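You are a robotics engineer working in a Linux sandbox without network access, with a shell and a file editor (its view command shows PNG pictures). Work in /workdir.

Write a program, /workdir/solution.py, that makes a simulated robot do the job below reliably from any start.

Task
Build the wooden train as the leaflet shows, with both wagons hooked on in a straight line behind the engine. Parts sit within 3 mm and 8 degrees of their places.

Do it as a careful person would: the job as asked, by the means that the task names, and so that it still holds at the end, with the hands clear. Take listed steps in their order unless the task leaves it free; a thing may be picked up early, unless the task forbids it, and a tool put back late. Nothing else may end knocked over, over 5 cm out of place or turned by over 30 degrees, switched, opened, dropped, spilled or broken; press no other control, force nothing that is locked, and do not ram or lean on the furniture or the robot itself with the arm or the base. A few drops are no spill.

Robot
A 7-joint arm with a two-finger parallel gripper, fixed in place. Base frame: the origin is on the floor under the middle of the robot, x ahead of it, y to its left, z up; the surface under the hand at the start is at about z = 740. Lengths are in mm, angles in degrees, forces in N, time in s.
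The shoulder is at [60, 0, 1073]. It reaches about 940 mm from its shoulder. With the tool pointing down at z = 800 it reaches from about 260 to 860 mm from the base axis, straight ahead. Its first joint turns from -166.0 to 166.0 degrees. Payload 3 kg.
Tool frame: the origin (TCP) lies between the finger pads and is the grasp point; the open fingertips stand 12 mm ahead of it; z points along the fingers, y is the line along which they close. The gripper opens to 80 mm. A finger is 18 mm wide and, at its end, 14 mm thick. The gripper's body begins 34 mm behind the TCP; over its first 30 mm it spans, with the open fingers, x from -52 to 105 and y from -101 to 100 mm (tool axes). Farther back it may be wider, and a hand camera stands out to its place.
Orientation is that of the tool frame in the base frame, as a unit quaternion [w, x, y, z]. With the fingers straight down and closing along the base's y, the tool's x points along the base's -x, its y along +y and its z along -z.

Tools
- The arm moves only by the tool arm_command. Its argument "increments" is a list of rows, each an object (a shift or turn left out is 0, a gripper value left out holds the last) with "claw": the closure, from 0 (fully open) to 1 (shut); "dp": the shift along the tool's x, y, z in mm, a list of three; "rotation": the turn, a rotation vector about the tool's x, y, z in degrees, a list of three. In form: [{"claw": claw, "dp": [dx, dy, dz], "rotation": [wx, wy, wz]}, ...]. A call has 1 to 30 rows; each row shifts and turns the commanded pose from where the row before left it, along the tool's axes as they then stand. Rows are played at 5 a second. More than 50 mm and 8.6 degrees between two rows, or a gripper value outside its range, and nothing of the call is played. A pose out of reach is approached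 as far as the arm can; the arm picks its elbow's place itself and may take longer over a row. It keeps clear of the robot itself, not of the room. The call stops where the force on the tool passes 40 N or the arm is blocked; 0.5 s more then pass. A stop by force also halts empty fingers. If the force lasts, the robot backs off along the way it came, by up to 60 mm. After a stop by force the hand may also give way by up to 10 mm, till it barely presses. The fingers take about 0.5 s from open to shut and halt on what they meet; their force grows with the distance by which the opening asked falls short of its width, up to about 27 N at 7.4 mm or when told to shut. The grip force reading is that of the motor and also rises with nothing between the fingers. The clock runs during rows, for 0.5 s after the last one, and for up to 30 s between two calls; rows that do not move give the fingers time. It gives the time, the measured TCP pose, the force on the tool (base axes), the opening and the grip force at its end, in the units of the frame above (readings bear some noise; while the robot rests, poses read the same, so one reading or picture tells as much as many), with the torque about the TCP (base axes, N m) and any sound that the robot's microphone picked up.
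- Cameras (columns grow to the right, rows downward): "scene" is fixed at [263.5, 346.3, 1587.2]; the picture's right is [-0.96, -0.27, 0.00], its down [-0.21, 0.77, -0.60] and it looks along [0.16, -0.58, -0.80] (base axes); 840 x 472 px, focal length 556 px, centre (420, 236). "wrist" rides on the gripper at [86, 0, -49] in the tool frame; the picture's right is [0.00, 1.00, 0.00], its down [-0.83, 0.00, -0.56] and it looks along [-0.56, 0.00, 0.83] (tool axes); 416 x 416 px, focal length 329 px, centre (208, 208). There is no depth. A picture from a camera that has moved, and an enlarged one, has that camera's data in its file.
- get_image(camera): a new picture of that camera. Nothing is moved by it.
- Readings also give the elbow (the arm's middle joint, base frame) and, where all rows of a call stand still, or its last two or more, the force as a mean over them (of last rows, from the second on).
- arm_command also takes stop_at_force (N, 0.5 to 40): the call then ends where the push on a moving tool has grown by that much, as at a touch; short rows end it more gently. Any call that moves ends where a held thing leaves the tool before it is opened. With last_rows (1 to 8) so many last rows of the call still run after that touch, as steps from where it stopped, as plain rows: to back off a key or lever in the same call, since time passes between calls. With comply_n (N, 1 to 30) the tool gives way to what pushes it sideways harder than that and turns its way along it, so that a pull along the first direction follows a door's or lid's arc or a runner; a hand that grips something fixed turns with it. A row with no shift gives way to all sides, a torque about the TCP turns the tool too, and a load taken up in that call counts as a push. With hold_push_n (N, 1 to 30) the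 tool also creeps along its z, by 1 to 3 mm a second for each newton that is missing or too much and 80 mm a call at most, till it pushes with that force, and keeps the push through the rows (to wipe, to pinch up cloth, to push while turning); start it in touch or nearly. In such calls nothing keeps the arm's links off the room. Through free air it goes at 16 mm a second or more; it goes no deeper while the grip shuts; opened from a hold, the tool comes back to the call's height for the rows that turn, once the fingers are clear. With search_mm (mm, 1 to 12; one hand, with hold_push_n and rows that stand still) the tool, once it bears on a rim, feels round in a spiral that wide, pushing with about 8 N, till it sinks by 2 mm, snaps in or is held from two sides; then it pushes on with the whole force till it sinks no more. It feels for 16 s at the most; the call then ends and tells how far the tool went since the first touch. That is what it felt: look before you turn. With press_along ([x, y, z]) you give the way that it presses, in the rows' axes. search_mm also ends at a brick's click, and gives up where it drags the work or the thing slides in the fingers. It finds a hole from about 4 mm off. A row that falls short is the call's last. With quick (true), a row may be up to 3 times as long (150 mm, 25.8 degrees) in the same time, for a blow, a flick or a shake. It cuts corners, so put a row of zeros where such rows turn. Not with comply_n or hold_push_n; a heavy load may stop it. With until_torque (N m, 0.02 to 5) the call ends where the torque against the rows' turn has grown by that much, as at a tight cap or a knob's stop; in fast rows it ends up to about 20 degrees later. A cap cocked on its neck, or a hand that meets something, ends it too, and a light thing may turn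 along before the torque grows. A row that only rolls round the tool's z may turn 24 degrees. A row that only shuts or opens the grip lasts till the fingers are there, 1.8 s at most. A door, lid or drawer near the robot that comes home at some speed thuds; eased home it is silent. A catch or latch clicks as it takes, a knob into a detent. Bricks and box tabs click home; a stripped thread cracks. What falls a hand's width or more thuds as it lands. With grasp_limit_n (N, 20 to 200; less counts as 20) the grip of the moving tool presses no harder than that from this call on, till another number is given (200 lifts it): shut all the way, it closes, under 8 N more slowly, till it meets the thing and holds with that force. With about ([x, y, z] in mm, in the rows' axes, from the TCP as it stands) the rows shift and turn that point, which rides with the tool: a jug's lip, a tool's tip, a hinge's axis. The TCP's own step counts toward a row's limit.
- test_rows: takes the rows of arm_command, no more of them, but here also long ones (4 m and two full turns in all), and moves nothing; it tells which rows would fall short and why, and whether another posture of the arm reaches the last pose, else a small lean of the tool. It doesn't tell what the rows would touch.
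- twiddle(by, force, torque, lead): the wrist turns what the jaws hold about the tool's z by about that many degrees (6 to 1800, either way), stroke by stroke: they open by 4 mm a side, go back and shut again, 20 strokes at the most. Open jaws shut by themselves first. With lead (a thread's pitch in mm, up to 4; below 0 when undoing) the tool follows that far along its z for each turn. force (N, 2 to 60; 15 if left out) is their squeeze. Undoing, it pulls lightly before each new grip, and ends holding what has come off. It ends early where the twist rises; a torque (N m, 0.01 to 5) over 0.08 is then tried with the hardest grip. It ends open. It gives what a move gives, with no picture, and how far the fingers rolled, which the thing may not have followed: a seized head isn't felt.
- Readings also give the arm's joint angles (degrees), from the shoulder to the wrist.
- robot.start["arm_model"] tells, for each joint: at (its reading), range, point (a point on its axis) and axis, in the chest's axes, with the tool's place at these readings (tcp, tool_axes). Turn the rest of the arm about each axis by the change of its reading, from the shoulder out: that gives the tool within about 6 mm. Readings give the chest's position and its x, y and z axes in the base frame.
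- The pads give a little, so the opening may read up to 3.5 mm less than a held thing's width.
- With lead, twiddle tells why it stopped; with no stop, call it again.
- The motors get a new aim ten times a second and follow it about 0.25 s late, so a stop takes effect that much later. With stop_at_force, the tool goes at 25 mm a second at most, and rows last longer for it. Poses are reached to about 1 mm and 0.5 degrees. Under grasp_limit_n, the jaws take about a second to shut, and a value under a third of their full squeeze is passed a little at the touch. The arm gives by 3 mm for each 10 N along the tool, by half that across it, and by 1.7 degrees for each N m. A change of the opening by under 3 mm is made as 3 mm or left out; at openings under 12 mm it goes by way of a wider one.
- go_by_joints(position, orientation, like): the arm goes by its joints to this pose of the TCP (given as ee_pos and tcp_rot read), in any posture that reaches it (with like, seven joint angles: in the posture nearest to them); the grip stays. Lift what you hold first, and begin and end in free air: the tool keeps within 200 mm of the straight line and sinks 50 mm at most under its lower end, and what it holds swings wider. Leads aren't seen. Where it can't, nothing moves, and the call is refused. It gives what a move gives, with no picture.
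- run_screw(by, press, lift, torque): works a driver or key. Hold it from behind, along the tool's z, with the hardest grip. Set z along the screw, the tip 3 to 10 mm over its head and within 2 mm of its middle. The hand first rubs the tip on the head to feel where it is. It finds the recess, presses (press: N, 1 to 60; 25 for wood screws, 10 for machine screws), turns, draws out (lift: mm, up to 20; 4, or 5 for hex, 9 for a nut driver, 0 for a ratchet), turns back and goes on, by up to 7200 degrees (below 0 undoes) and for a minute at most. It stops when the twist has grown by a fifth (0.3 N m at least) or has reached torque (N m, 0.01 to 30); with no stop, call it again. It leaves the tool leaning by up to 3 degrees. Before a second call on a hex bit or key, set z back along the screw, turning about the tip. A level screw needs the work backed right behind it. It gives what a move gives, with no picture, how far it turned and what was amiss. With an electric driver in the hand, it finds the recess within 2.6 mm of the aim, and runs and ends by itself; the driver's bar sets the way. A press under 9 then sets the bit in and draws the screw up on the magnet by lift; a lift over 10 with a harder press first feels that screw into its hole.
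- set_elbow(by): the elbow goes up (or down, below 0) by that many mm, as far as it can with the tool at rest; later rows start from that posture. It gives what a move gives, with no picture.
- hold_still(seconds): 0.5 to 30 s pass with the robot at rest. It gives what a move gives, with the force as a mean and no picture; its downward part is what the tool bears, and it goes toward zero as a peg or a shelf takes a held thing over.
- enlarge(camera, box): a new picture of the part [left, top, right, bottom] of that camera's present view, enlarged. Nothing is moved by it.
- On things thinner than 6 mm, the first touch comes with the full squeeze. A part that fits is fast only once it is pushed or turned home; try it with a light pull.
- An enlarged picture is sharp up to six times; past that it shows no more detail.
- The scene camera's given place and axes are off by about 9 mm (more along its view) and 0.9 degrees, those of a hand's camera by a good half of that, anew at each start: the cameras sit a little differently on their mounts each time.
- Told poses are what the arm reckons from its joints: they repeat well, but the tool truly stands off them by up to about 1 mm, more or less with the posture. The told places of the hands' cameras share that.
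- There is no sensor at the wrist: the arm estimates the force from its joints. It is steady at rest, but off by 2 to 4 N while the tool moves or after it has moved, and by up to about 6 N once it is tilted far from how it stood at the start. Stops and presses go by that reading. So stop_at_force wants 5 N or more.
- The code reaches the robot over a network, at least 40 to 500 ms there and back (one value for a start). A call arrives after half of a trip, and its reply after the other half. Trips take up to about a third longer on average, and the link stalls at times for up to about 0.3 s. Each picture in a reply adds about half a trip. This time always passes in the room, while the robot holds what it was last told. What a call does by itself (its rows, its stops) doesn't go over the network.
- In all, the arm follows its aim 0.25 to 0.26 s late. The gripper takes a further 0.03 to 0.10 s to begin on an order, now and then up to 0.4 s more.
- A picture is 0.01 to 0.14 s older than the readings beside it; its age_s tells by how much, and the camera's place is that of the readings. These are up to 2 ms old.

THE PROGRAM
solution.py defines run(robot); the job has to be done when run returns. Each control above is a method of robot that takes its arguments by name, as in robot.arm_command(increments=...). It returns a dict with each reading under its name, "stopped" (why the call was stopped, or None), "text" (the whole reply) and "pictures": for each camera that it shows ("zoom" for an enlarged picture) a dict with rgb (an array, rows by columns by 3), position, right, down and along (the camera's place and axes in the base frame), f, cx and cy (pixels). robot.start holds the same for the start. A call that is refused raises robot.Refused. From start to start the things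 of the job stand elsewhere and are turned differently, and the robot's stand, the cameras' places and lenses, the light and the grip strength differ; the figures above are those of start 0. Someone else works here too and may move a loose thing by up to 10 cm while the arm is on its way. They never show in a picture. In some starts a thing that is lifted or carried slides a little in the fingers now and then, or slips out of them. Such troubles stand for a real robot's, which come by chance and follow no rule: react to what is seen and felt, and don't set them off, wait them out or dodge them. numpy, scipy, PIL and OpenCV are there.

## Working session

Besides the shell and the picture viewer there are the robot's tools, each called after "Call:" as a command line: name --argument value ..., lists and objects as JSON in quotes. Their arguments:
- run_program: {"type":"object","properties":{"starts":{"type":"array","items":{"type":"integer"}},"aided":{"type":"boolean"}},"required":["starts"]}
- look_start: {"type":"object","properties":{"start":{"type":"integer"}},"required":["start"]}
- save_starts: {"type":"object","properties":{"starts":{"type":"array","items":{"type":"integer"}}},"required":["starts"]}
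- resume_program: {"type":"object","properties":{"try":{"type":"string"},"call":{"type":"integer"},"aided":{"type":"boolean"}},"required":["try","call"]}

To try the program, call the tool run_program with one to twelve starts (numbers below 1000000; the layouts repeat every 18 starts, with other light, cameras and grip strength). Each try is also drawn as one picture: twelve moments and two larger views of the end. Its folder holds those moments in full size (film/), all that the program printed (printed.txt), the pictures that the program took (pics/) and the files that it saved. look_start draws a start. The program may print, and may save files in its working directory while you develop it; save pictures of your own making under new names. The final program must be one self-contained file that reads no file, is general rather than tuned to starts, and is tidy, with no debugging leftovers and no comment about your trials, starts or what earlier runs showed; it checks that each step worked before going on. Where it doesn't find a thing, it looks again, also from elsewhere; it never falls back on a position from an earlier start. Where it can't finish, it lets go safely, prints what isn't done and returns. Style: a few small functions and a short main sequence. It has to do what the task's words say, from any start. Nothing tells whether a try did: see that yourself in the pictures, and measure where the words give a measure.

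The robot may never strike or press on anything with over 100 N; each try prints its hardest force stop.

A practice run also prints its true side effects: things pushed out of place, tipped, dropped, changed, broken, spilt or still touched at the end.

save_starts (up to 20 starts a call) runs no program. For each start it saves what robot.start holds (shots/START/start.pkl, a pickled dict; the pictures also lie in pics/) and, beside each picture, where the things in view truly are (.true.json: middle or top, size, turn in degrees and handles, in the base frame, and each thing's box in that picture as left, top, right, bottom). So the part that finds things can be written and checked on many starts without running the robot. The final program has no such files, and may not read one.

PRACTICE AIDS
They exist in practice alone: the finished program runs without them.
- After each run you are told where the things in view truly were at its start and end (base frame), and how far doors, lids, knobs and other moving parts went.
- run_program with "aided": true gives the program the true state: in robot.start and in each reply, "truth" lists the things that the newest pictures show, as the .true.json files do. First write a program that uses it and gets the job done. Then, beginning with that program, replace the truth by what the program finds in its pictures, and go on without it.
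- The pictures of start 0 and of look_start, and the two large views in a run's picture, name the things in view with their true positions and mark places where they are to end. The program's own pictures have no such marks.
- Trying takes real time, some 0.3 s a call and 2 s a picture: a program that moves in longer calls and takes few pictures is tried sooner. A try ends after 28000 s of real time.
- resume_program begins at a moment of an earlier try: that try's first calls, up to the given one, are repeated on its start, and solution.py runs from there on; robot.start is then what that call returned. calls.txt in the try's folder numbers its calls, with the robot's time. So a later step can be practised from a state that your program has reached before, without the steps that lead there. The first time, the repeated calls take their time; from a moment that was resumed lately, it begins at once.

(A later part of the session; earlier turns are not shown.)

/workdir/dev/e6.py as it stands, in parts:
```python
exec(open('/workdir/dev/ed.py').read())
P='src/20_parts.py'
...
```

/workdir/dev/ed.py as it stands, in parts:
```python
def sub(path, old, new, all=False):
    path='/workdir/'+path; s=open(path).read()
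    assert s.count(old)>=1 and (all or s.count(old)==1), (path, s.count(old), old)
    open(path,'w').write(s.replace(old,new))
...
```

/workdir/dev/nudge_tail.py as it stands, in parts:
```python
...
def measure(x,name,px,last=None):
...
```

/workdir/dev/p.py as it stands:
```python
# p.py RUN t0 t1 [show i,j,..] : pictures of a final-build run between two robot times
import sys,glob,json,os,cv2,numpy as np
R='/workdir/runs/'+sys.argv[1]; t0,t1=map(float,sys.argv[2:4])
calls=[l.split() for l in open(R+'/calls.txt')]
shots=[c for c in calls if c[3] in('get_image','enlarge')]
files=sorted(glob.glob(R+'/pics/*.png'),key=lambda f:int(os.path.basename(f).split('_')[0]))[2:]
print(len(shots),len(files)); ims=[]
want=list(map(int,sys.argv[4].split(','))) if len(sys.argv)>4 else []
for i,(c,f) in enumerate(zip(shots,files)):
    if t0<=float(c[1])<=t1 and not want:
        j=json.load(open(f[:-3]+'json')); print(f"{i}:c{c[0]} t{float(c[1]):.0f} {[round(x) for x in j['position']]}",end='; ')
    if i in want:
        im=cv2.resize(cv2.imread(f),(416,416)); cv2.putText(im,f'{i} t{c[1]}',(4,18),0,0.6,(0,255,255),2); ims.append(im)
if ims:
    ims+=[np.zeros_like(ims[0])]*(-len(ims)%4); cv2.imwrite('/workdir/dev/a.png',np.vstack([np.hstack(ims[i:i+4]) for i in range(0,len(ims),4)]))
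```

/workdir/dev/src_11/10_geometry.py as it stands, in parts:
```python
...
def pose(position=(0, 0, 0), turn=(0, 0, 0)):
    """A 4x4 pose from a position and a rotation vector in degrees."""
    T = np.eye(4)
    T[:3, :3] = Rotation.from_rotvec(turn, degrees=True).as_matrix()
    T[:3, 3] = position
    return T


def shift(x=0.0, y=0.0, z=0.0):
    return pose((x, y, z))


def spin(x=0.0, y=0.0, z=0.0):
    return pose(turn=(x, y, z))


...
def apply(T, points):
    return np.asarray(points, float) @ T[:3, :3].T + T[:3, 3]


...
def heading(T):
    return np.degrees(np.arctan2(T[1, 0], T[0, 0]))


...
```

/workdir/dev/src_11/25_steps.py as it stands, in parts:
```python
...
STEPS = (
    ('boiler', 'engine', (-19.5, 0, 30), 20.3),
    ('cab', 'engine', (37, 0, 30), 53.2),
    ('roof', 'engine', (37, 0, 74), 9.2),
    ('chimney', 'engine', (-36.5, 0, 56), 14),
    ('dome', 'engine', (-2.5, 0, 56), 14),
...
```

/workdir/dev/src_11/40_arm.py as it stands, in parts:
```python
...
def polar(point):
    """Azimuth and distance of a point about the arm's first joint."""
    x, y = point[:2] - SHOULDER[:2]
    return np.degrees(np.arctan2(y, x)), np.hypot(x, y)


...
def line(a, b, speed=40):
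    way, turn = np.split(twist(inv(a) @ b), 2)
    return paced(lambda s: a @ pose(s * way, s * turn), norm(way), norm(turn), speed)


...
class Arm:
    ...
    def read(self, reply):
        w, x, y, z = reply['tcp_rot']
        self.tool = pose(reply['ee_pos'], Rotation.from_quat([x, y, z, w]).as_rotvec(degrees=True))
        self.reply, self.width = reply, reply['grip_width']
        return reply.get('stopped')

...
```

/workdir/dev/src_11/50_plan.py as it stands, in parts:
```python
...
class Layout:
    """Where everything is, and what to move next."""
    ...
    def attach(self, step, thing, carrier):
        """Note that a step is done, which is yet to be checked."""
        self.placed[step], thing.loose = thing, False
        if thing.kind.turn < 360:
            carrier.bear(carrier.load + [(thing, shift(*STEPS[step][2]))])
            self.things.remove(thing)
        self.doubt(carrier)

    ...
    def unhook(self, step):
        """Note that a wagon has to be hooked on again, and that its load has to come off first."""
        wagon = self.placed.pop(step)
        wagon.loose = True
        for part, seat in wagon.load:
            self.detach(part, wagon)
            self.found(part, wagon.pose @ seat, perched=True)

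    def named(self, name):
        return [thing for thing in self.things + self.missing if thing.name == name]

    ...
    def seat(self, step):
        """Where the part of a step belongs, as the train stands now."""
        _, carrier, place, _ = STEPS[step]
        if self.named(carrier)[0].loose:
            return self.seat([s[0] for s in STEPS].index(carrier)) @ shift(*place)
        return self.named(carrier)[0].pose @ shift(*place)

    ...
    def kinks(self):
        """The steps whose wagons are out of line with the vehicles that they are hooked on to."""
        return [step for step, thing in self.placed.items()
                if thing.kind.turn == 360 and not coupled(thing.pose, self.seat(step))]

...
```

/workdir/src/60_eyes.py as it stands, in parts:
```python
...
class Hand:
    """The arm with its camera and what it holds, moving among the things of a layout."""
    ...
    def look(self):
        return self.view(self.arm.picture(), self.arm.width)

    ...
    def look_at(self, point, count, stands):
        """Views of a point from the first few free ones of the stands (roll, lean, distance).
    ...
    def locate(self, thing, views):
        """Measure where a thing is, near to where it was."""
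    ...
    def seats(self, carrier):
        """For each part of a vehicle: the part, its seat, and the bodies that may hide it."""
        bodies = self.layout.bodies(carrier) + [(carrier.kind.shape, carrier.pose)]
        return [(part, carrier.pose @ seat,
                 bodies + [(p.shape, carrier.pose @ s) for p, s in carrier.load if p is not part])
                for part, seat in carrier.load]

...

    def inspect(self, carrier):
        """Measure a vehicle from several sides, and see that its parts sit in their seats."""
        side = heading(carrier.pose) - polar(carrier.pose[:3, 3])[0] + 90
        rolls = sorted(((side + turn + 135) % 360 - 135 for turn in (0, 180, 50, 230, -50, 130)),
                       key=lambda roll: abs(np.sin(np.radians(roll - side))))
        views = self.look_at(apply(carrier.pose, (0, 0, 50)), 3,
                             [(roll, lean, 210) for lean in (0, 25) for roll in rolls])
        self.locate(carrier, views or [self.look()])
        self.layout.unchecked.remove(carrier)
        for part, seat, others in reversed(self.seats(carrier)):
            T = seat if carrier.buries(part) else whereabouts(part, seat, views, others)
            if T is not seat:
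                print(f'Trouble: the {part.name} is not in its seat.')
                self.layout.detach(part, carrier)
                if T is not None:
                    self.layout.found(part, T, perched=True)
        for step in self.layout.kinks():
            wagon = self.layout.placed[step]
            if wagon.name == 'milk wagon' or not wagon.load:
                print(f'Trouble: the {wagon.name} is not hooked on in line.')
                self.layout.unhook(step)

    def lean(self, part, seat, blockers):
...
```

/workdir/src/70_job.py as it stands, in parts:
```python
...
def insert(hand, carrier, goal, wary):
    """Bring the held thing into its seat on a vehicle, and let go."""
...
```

View /workdir/dev/a.png

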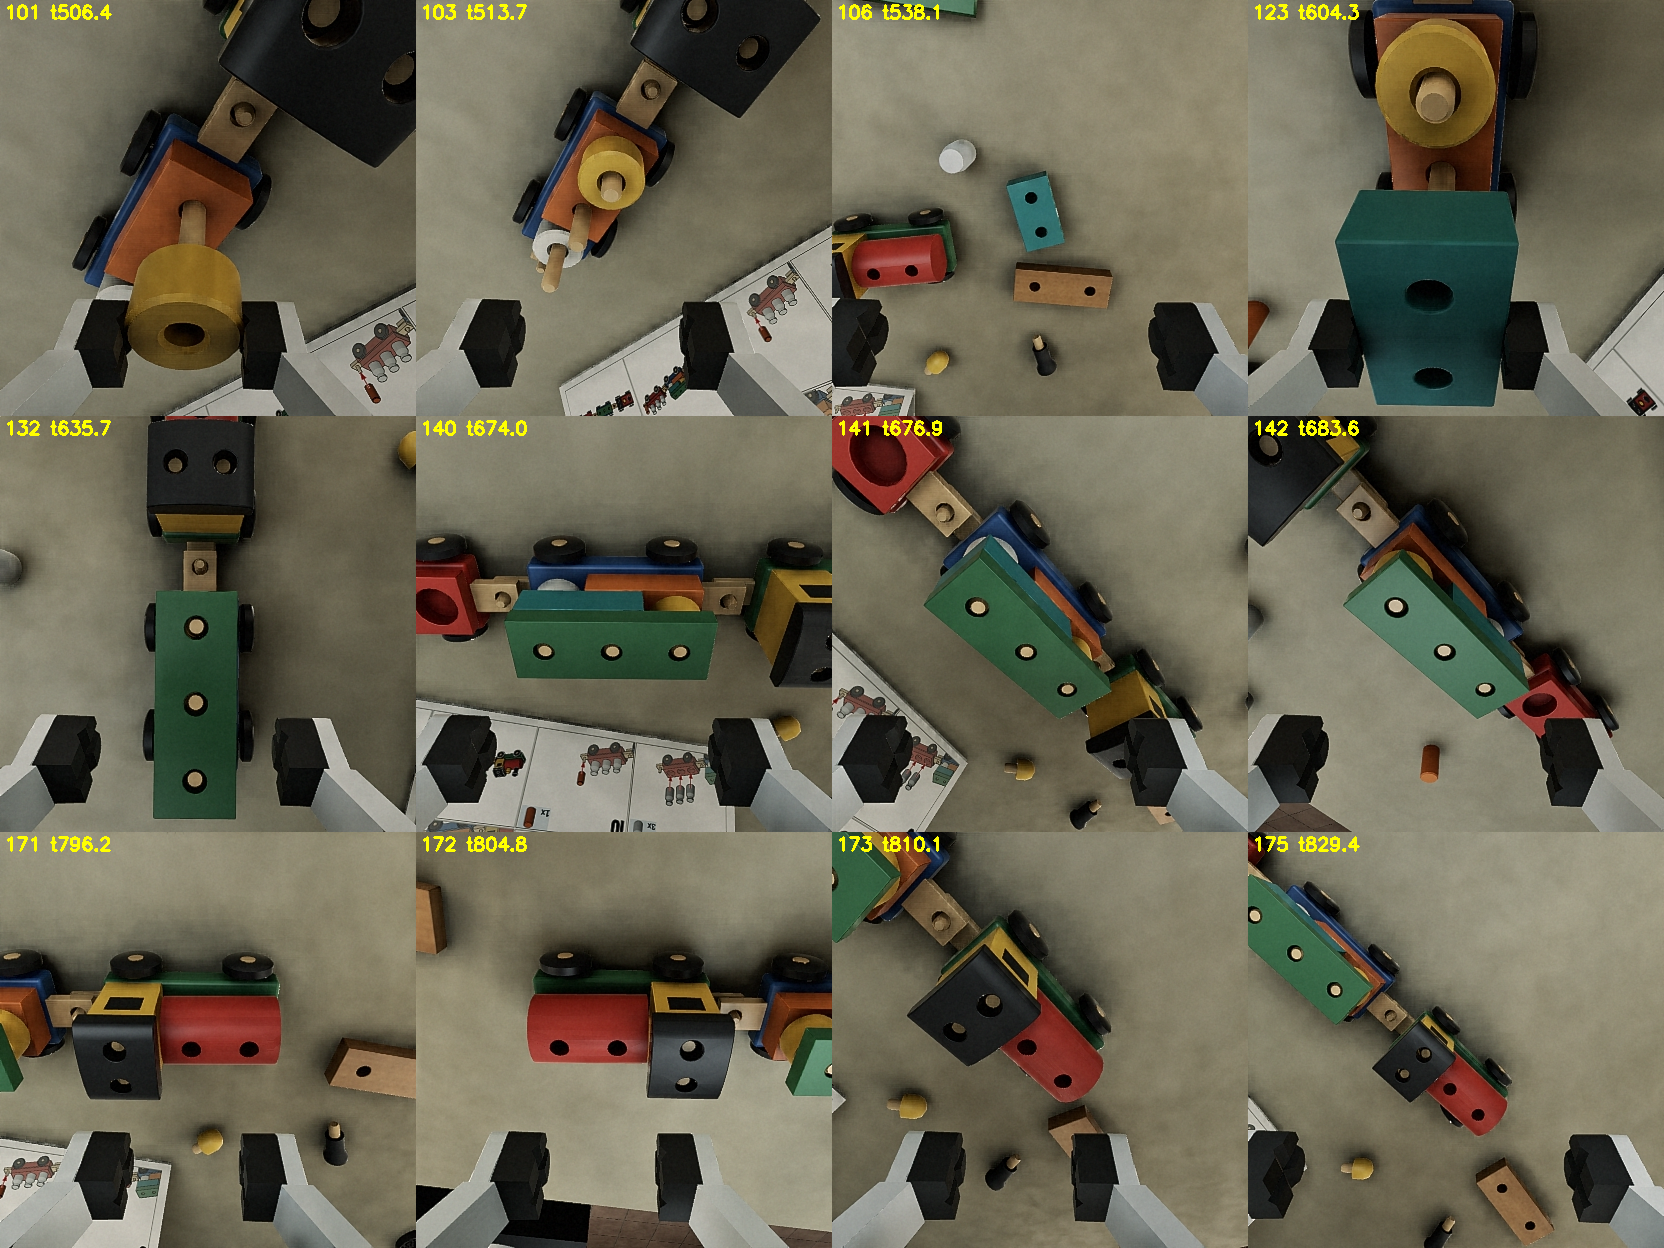

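```bash
cd /workdir && python3 dev/p.py 096_start136 0 0 86,89,90,93,100,102,104,105 && python3 -c "
import cv2,numpy as np
a=cv2.imread('/workdir/dev/a.png'); f=cv2.imread('/workdir/runs/096_start136/film/06_497s.png'); print(f.shape)
f=cv2.resize(f,(1664,int(f.shape[0]*1664/f.shape[1])))
cv2.imwrite('/workdir/dev/b.png',np.vstack([a,f[100:800]]))"; awk '$2>410 && $2<540' runs/096_start136/calls.txt | awk '{printf "%s:%s %s; ", $1,$2,substr($4,1,3)}'
```

```text
310 310
(400, 640, 3)
210:412.6 arm; 211:412.7 get; 212:422.1 arm; 213:426.9 arm; 214:427.0 get; 215:428.7 arm; 216:428.7 get; 217:431.2 arm; 218:432.5 arm; 219:434.1 arm; 220:434.1 get; 221:440.8 arm; 222:440.9 get; 223:442.6 arm; 224:442.6 get; 225:447.4 arm; 226:447.5 get; 227:448.6 arm; 228:450.7 arm; 229:450.8 get; 230:454.3 arm; 231:458.4 arm; 232:459.7 go_; 233:459.8 get; 234:461.5 arm; 235:461.6 get; 236:464.0 arm; 237:465.5 arm; 238:467.0 arm; 239:467.1 get; 240:472.0 arm; 241:472.0 get; 242:473.8 arm; 243:473.8 get; 244:478.5 arm; 245:478.6 get; 246:479.6 arm; 247:481.8 arm; 248:481.8 get; 249:483.5 arm; 250:487.8 arm; 251:491.8 arm; 252:493.0 go_; 253:493.1 get; 254:494.7 arm; 255:494.8 get; 256:497.2 arm; 257:498.6 arm; 258:500.1 arm; 259:500.2 get; 260:504.3 arm; 261:504.3 get; 262:506.4 arm; 263:506.4 get; 264:510.8 arm; 265:510.9 get; 266:511.9 arm; 267:513.6 arm; 268:513.7 get; 269:517.1 arm; 270:520.2 arm; 271:521.7 go_; 272:521.8 get; 273:523.6 arm; 274:523.6 get; 275:526.5 arm; 276:527.9 arm; 277:529.3 arm; 278:530.8 arm; 279:532.0 arm; 280:532.7 arm; 281:537.1 arm; 282:538.0 go_; 283:538.1 get; 
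```

View /workdir/dev/b.png

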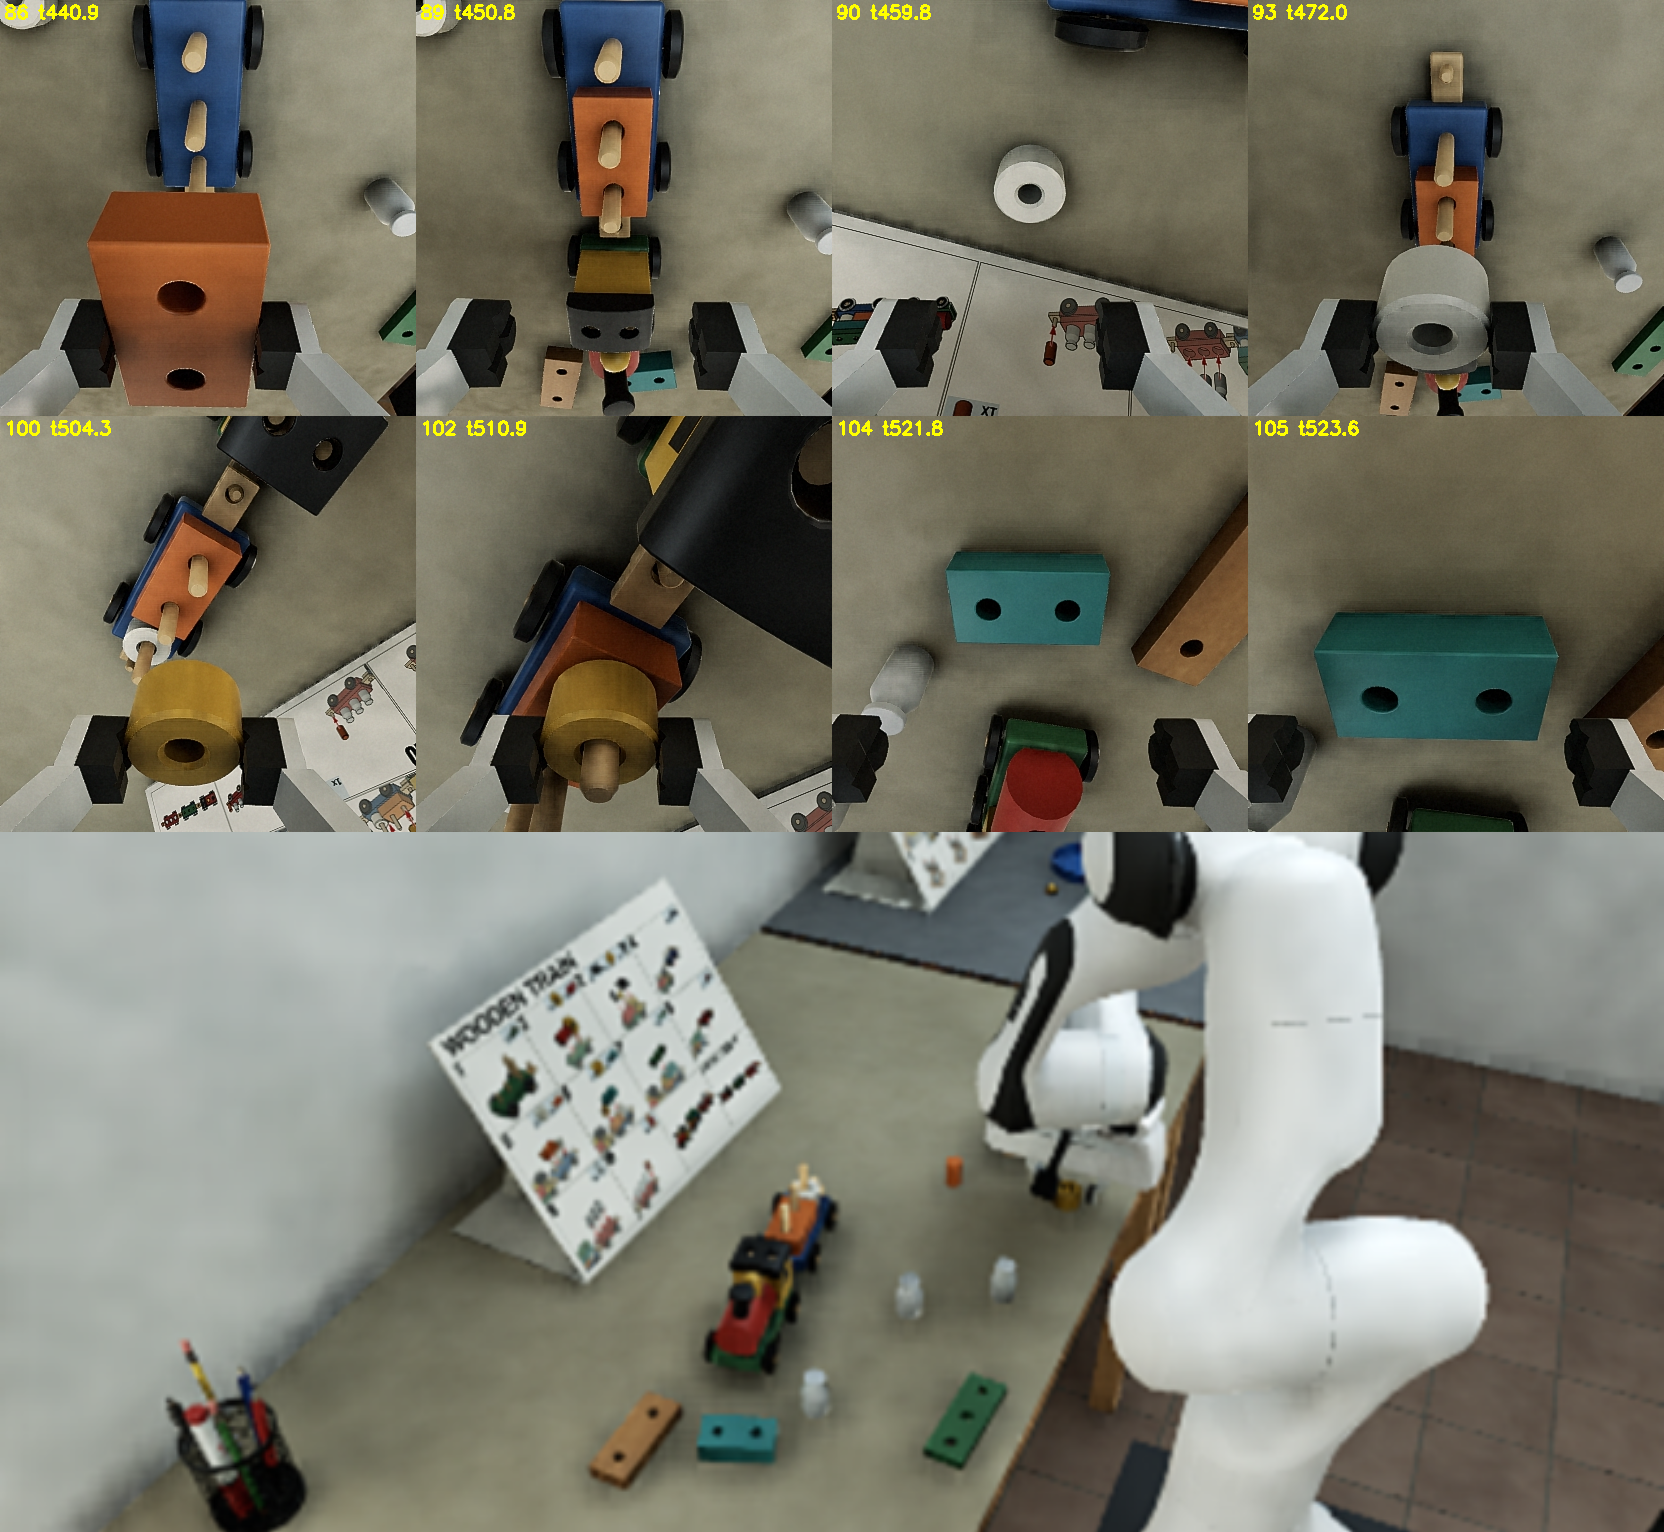

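```bash
cd /workdir && cp -r src dev/src_12 && cat > solution.py <<'EOF'
def run(robot):
    robot.get_image(camera='scene')
EOF
```

```text
(no output)
```

Call:
resume_program --try "096_start136" --call 272

```text
start 136: the program ran to its end; ended at 522 s after 1 calls; force stops 0; side effects: none; picture: runs/097_start136/film.png
truly, at the start (base frame, mm): toy engine middle [559.0, -110.0, 787.0], turned -80.0 degrees; red boiler block middle [671.0, -103.0, 760.0], turned 133.0 degrees; black chimney middle [379.0, 77.0, 762.0], turned -39.0 degrees; yellow steam dome middle [668.0, -1.0, 757.0], turned -5.0 degrees; yellow cab block middle [427.0, -159.0, 762.0], turned -47.0 degrees; black cab roof middle [507.0, 171.0, 748.0], turned -77.0 degrees; goods wagon middle [674.0, -544.0, 788.0], turned -102.0 degrees; orange long block middle [573.0, -281.0, 751.0], turned -140.0 degrees; white round block middle [695.0, -289.0, 751.0], turned -100.0 degrees; teal long block middle [501.0, 36.0, 751.0], turned 22.0 degrees; yellow round block middle [331.0, -448.0, 751.0], turned 15.0 degrees; green plank middle [315.0, -82.0, 746.0], turned 87.0 degrees; milk wagon middle [429.0, -565.0, 767.0], turned -79.0 degrees; toy milk churn middle [455.0, -38.0, 763.0], turned -90.0 degrees; toy milk churn middle [344.0, -267.0, 763.0], turned 94.0 degrees; toy milk churn middle [579.0, -353.0, 763.0], turned -180.0 degrees
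truly, at the end (base frame, mm): toy engine middle [559.0, -115.0, 787.0], turned -80.0 degrees; red boiler block middle [553.0, -82.0, 790.0], turned 101.0 degrees; black chimney middle [683.0, 61.0, 750.0], turned -64.0 degrees; yellow steam dome middle [710.0, -64.0, 751.0], turned -129.0 degrees; yellow cab block middle [563.0, -137.0, 792.0], turned -80.0 degrees; teal long block middle [501.0, 36.0, 751.0], turned 22.0 degrees; green plank middle [315.0, -82.0, 746.0], turned 87.0 degrees; milk wagon middle [429.0, -565.0, 767.0], turned -79.0 degrees; toy milk churn middle [455.0, -38.0, 763.0], turned -90.0 degrees; toy milk churn middle [344.0, -267.0, 763.0], turned 94.0 degrees; toy milk churn middle [426.0, -203.0, 763.0], turned 179.0 degrees; orange tail lamp middle [464.0, -428.0, 757.0], turned -28.0 degrees; peg holder middle [590.0, 75.0, 748.0], turned -90.0 degrees; toy engine front wheel middle [550.0, -64.0, 757.0], turned to 12.5 degrees (shut 0.0, open 360.0); toy engine rear wheel middle [563.0, -137.0, 757.0], turned to 16.9 degrees (shut 0.0, open 360.0); goods wagon front wheel middle [578.0, -216.0, 757.0], turned to 5.8 degrees (shut 0.0, open 360.0)
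truly, parts that move: toy engine front wheel turns from 0 (shut) to 360 (open) degrees: 12.5 at the start, 12.5 to 12.5 on the way, 12.5 at the end; toy engine rear wheel turns from 0 (shut) to 360 (open) degrees: 16.9 at the start, 16.9 to 16.9 on the way, 16.9 at the end; goods wagon front wheel turns from 0 (shut) to 360 (open) degrees: 5.8 at the start, 5.8 to 5.8 on the way, 5.8 at the end
```

Call:
resume_program --try "096_start136" --call 268

```text
start 136: the program ran to its end; ended at 514 s after 1 calls; force stops 0; side effects: none; picture: runs/098_start136/film.png
truly, at the start (base frame, mm): toy engine middle [559.0, -110.0, 787.0], turned -80.0 degrees; red boiler block middle [671.0, -103.0, 760.0], turned 133.0 degrees; black chimney middle [379.0, 77.0, 762.0], turned -39.0 degrees; yellow steam dome middle [668.0, -1.0, 757.0], turned -5.0 degrees; yellow cab block middle [427.0, -159.0, 762.0], turned -47.0 degrees; black cab roof middle [507.0, 171.0, 748.0], turned -77.0 degrees; goods wagon middle [674.0, -544.0, 788.0], turned -102.0 degrees; orange long block middle [573.0, -281.0, 751.0], turned -140.0 degrees; white round block middle [695.0, -289.0, 751.0], turned -100.0 degrees; teal long block middle [501.0, 36.0, 751.0], turned 22.0 degrees; yellow round block middle [331.0, -448.0, 751.0], turned 15.0 degrees; green plank middle [315.0, -82.0, 746.0], turned 87.0 degrees; milk wagon middle [429.0, -565.0, 767.0], turned -79.0 degrees; toy milk churn middle [455.0, -38.0, 763.0], turned -90.0 degrees; toy milk churn middle [344.0, -267.0, 763.0], turned 94.0 degrees; toy milk churn middle [579.0, -353.0, 763.0], turned -180.0 degrees
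truly, at the end (base frame, mm): toy engine middle [559.0, -115.0, 787.0], turned -80.0 degrees; red boiler block middle [553.0, -82.0, 790.0], turned 101.0 degrees; black chimney middle [683.0, 61.0, 750.0], turned -64.0 degrees; yellow steam dome middle [710.0, -64.0, 751.0], turned -129.0 degrees; yellow cab block middle [563.0, -137.0, 792.0], turned -80.0 degrees; black cab roof middle [564.0, -137.0, 821.0], turned -80.0 degrees; goods wagon middle [585.0, -252.0, 788.0], turned -79.0 degrees; orange long block middle [581.0, -235.0, 781.0], turned -79.0 degrees; white round block middle [592.0, -290.0, 781.0], turned -13.0 degrees; teal long block middle [501.0, 36.0, 751.0], turned 22.0 degrees; yellow round block middle [577.0, -216.0, 803.0], turned 57.0 degrees; green plank middle [315.0, -82.0, 746.0], turned 87.0 degrees; milk wagon middle [429.0, -565.0, 767.0], turned -79.0 degrees; toy milk churn middle [455.0, -38.0, 763.0], turned -90.0 degrees; toy milk churn middle [344.0, -267.0, 763.0], turned 94.0 degrees; toy milk churn middle [426.0, -203.0, 763.0], turned 179.0 degrees
```

```bash
cd /workdir && cat solution.py && diff -r src dev/src_12 && echo "src = src_12" && ls runs | tail -4
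```

```text
def run(robot):
    robot.get_image(camera='scene')
src = src_12
096_start139
096_start140
097_start136
098_start136
```

Call:
resume_program --try "096_start136" --call 263

```text
start 136: the program ran to its end; ended at 507 s after 1 calls; force stops 0; side effects: ft drum1 is still touched; picture: runs/099_start136/film.png
truly, at the start (base frame, mm): toy engine middle [559.0, -110.0, 787.0], turned -80.0 degrees; red boiler block middle [671.0, -103.0, 760.0], turned 133.0 degrees; black chimney middle [379.0, 77.0, 762.0], turned -39.0 degrees; yellow steam dome middle [668.0, -1.0, 757.0], turned -5.0 degrees; yellow cab block middle [427.0, -159.0, 762.0], turned -47.0 degrees; black cab roof middle [507.0, 171.0, 748.0], turned -77.0 degrees; goods wagon middle [674.0, -544.0, 788.0], turned -102.0 degrees; orange long block middle [573.0, -281.0, 751.0], turned -140.0 degrees; white round block middle [695.0, -289.0, 751.0], turned -100.0 degrees; teal long block middle [501.0, 36.0, 751.0], turned 22.0 degrees; yellow round block middle [331.0, -448.0, 751.0], turned 15.0 degrees; green plank middle [315.0, -82.0, 746.0], turned 87.0 degrees; milk wagon middle [429.0, -565.0, 767.0], turned -79.0 degrees; toy milk churn middle [455.0, -38.0, 763.0], turned -90.0 degrees; toy milk churn middle [344.0, -267.0, 763.0], turned 94.0 degrees; toy milk churn middle [579.0, -353.0, 763.0], turned -180.0 degrees
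truly, at the end (base frame, mm): toy engine middle [559.0, -113.0, 787.0], turned -80.0 degrees; red boiler block middle [553.0, -81.0, 790.0], turned 101.0 degrees; black chimney middle [548.0, -65.0, 818.0], turned -60.0 degrees; yellow steam dome middle [555.0, -98.0, 813.0], turned 6.0 degrees; yellow cab block middle [563.0, -135.0, 792.0], turned -80.0 degrees; black cab roof middle [564.0, -136.0, 821.0], turned -80.0 degrees; goods wagon middle [584.0, -251.0, 788.0], turned -79.0 degrees; orange long block middle [581.0, -234.0, 781.0], turned -79.0 degrees; white round block middle [591.0, -289.0, 781.0], turned -13.0 degrees; teal long block middle [501.0, 36.0, 751.0], turned 22.0 degrees; yellow round block middle [578.0, -216.0, 842.0], turned 57.0 degrees; green plank middle [315.0, -82.0, 746.0], turned 87.0 degrees; milk wagon middle [429.0, -565.0, 767.0], turned -79.0 degrees; toy milk churn middle [455.0, -38.0, 763.0], turned -90.0 degrees; toy milk churn middle [344.0, -267.0, 763.0], turned 94.0 degrees; toy milk churn middle [426.0, -203.0, 763.0], turned 179.0 degrees
```

```bash
cd /workdir && python3 - <<'EOF'
exec(open('/workdir/dev/ed.py').read())
p='/workdir/src/60_eyes.py'
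sub(p,'''    def inspect(self, carrier):
        """Measure a vehicle from several sides, and see that its parts sit in their seats."""
        side = heading(carrier.pose) - polar(carrier.pose[:3, 3])[0] + 90
''','''    def measure(self, vehicle):
        """Locate a vehicle from several sides; returns the views."""
        side = heading(vehicle.pose) - polar(vehicle.pose[:3, 3])[0] + 90
''')
sub(p,'''        views = self.look_at(apply(carrier.pose, (0, 0, 50)), 3,
                             [(roll, lean, 210) for lean in (0, 25) for roll in rolls])
        self.locate(carrier, views or [self.look()])
        self.layout.unchecked.remove(carrier)
''','''        views = self.look_at(apply(vehicle.pose, (0, 0, 50)), 3,
                             [(roll, lean, 210) for lean in (0, 25) for roll in rolls])
        self.locate(vehicle, views or [self.look()])
        return views

    def inspect(self, carrier):
        """See that a vehicle's parts sit in their seats."""
        views = self.measure(carrier)
        self.layout.unchecked.remove(carrier)
''')
sub(p,'''        for step in self.layout.kinks():
            wagon = self.layout.placed[step]
            if wagon.name == 'milk wagon' or not wagon.load:
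                print(f'Trouble: the {wagon.name} is not hooked on in line.')
                self.layout.unhook(step)
''','''        self.check_line(carrier)

    def check_line(self, measured):
        """See that the wagons are in line. The train may have rolled since a vehicle was seen."""
        layout = self.layout
        for step in layout.kinks():
            wagon = layout.placed[step]
            if wagon.name == 'milk wagon' or not wagon.load:
                for vehicle in (*layout.named(STEPS[step][1]), wagon):
                    if vehicle is not measured:
                        self.measure(vehicle)
                if step in layout.kinks():
                    print(f'Trouble: the {wagon.name} is not hooked on in line.')
                    layout.unhook(step)
''')
EOF
grep -n "def measure\|\.measure(" src/*.py; dev/build.sh final; python3 /tmp/unused.py; awk 'length>100' solution.py; diff -r src dev/src_12; cat dev/rb.sh
```

```text
src/60_eyes.py:53:    def measure_hold(self, view):
unused run
#!/bin/sh
# rb.sh RUN:CALL,RUN:CALL [short]
cd /workdir; (cat src/*.py dev/tail.py; echo "RUNS,SHORT='$1','$2'"; cat dev/resume_tail.py) > solution.py; python3 -m py_compile solution.pyTraceback (most recent call last):
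  File "<stdin>", line 3, in <module>
  File "<string>", line 2, in sub
FileNotFoundError: [Errno 2] No such file or directory: '/workdir//workdir/src/60_eyes.py'
```

```bash
cd /workdir && python3 - <<'EOF'
exec(open('/workdir/dev/ed.py').read())
p='src/60_eyes.py'
sub(p,'''    def inspect(self, carrier):
        """Measure a vehicle from several sides, and see that its parts sit in their seats."""
        side = heading(carrier.pose) - polar(carrier.pose[:3, 3])[0] + 90
''','''    def measure(self, vehicle):
        """Locate a vehicle from several sides; returns the views."""
        side = heading(vehicle.pose) - polar(vehicle.pose[:3, 3])[0] + 90
''')
sub(p,'''        views = self.look_at(apply(carrier.pose, (0, 0, 50)), 3,
                             [(roll, lean, 210) for lean in (0, 25) for roll in rolls])
        self.locate(carrier, views or [self.look()])
        self.layout.unchecked.remove(carrier)
''','''        views = self.look_at(apply(vehicle.pose, (0, 0, 50)), 3,
                             [(roll, lean, 210) for lean in (0, 25) for roll in rolls])
        self.locate(vehicle, views or [self.look()])
        return views

    def inspect(self, carrier):
        """See that a vehicle's parts sit in their seats, and that the train is straight."""
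        views = self.measure(carrier)
        self.layout.unchecked.remove(carrier)
''')
sub(p,'''        for step in self.layout.kinks():
            wagon = self.layout.placed[step]
            if wagon.name == 'milk wagon' or not wagon.load:
                print(f'Trouble: the {wagon.name} is not hooked on in line.')
                self.layout.unhook(step)
''','''        self.check_line(carrier)

    def check_line(self, measured):
        """See that the wagons are in line. The train may have rolled since a vehicle was seen."""
        layout = self.layout
        for step in layout.kinks():
            wagon = layout.placed[step]
            if wagon.name == 'milk wagon' or not wagon.load:
                for vehicle in (*layout.named(STEPS[step][1]), wagon):
                    if vehicle is not measured:
                        self.measure(vehicle)
                if step in layout.kinks():
                    print(f'Trouble: the {wagon.name} is not hooked on in line.')
                    layout.unhook(step)
''')
EOF
grep -n "def measure\|\.measure(" src/*.py; dev/build.sh final; python3 /tmp/unused.py; awk 'length>100' solution.py; diff -r dev/src_12 src; wc -l solution.py
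```

```text
src/60_eyes.py:53:    def measure_hold(self, view):
src/60_eyes.py:207:    def measure(self, vehicle):
src/60_eyes.py:219:        views = self.measure(carrier)
src/60_eyes.py:238:                        self.measure(vehicle)
unused run
diff -r dev/src_12/60_eyes.py src/60_eyes.py
207,209c207,209
<     def inspect(self, carrier):
<         """Measure a vehicle from several sides, and see that its parts sit in their seats."""
<         side = heading(carrier.pose) - polar(carrier.pose[:3, 3])[0] + 90
---
>     def measure(self, vehicle):
>         """Locate a vehicle from several sides; returns the views."""
>         side = heading(vehicle.pose) - polar(vehicle.pose[:3, 3])[0] + 90
212c212
<         views = self.look_at(apply(carrier.pose, (0, 0, 50)), 3,
---
>         views = self.look_at(apply(vehicle.pose, (0, 0, 50)), 3,
214c214,219
<         self.locate(carrier, views or [self.look()])
---
>         self.locate(vehicle, views or [self.look()])
>         return views
> 
>     def inspect(self, carrier):
>         """See that a vehicle's parts sit in their seats, and that the train is straight."""
>         views = self.measure(carrier)
223,224c228,234
<         for step in self.layout.kinks():
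<             wagon = self.layout.placed[step]
---
>         self.check_line(carrier)
> 
>     def check_line(self, measured):
>         """See that the wagons are in line. The train may have rolled since a vehicle was seen."""
>         layout = self.layout
>         for step in layout.kinks():
>             wagon = layout.placed[step]
226,227c236,241
<                 print(f'Trouble: the {wagon.name} is not hooked on in line.')
<                 self.layout.unhook(step)
---
>                 for vehicle in (*layout.named(STEPS[step][1]), wagon):
>                     if vehicle is not measured:
>                         self.measure(vehicle)
>                 if step in layout.kinks():
>                     print(f'Trouble: the {wagon.name} is not hooked on in line.')
>                     layout.unhook(step)
2337 solution.py
```

```bash
cd /workdir && cat > /tmp/t_line.py <<'EOF'
import sys; sys.path.insert(0,'/workdir')
import solution as S, numpy as np
for label,turn in (('rolled only',0),('real kink',9)):
    L=S.Layout(); e=L.missing[0]; assert e.name=='engine'
    T=S.pose((500,0,S.TABLE),(0,0,-80)); e.pose=T; L.missing.remove(e); L.things.append(e); e.loose=False
    for i,(name,carrier,place,_) in enumerate(S.STEPS):
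        t=next(m for m in L.missing if m.name==name); t.pose=L.seat(i); L.missing.remove(t); L.things.append(t)
        L.attach(i,t,L.named(carrier)[0])
    truth={t.name:t.pose@S.shift(8) for t in L.things}
    truth['milk wagon']=truth['milk wagon']@S.shift(*S.EYE)@S.spin(z=turn)@S.shift(*-np.array(S.EYE))
    h=S.Hand.__new__(S.Hand); h.layout=L; seen=[]
    def measure(v): v.pose=truth[v.name]; seen.append(v.name); return []
    h.measure=measure
    m,=L.named('milk wagon'); measure(m); print(label,'kinks before',L.kinks()); h.check_line(m); print('  measured',seen,'todo',L.todo)
EOF
python3 /tmp/t_line.py
```

```text
rolled only kinks before [11]
  measured ['milk wagon', 'goods wagon'] todo []
real kink kinks before [11]
Trouble: the milk wagon is not hooked on in line.Traceback (most recent call last):
  File "/tmp/t_line.py", line 14, in <module>
    m,=L.named('milk wagon'); measure(m); print(label,'kinks before',L.kinks()); h.check_line(m); print('  measured',seen,'todo',L.todo)
                                                                                 ~~~~~~~~~~~~^^^
  File "/workdir/solution.py", line 1932, in check_line
    layout.unhook(step)
    ~~~~~~~~~~~~~^^^^^^
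  File "/workdir/solution.py", line 1477, in unhook
    self.found(part, wagon.pose @ seat, perched=True)
    ~~~~~~~~~~^^^^^^^^^^^^^^^^^^^^^^^^^^^^^^^^^^^^^^^
  File "/workdir/solution.py", line 1503, in found
    corner, where = self.fixtures[1]
                    ~~~~~~~~~~~~~^^^
IndexError: list index out of range
```

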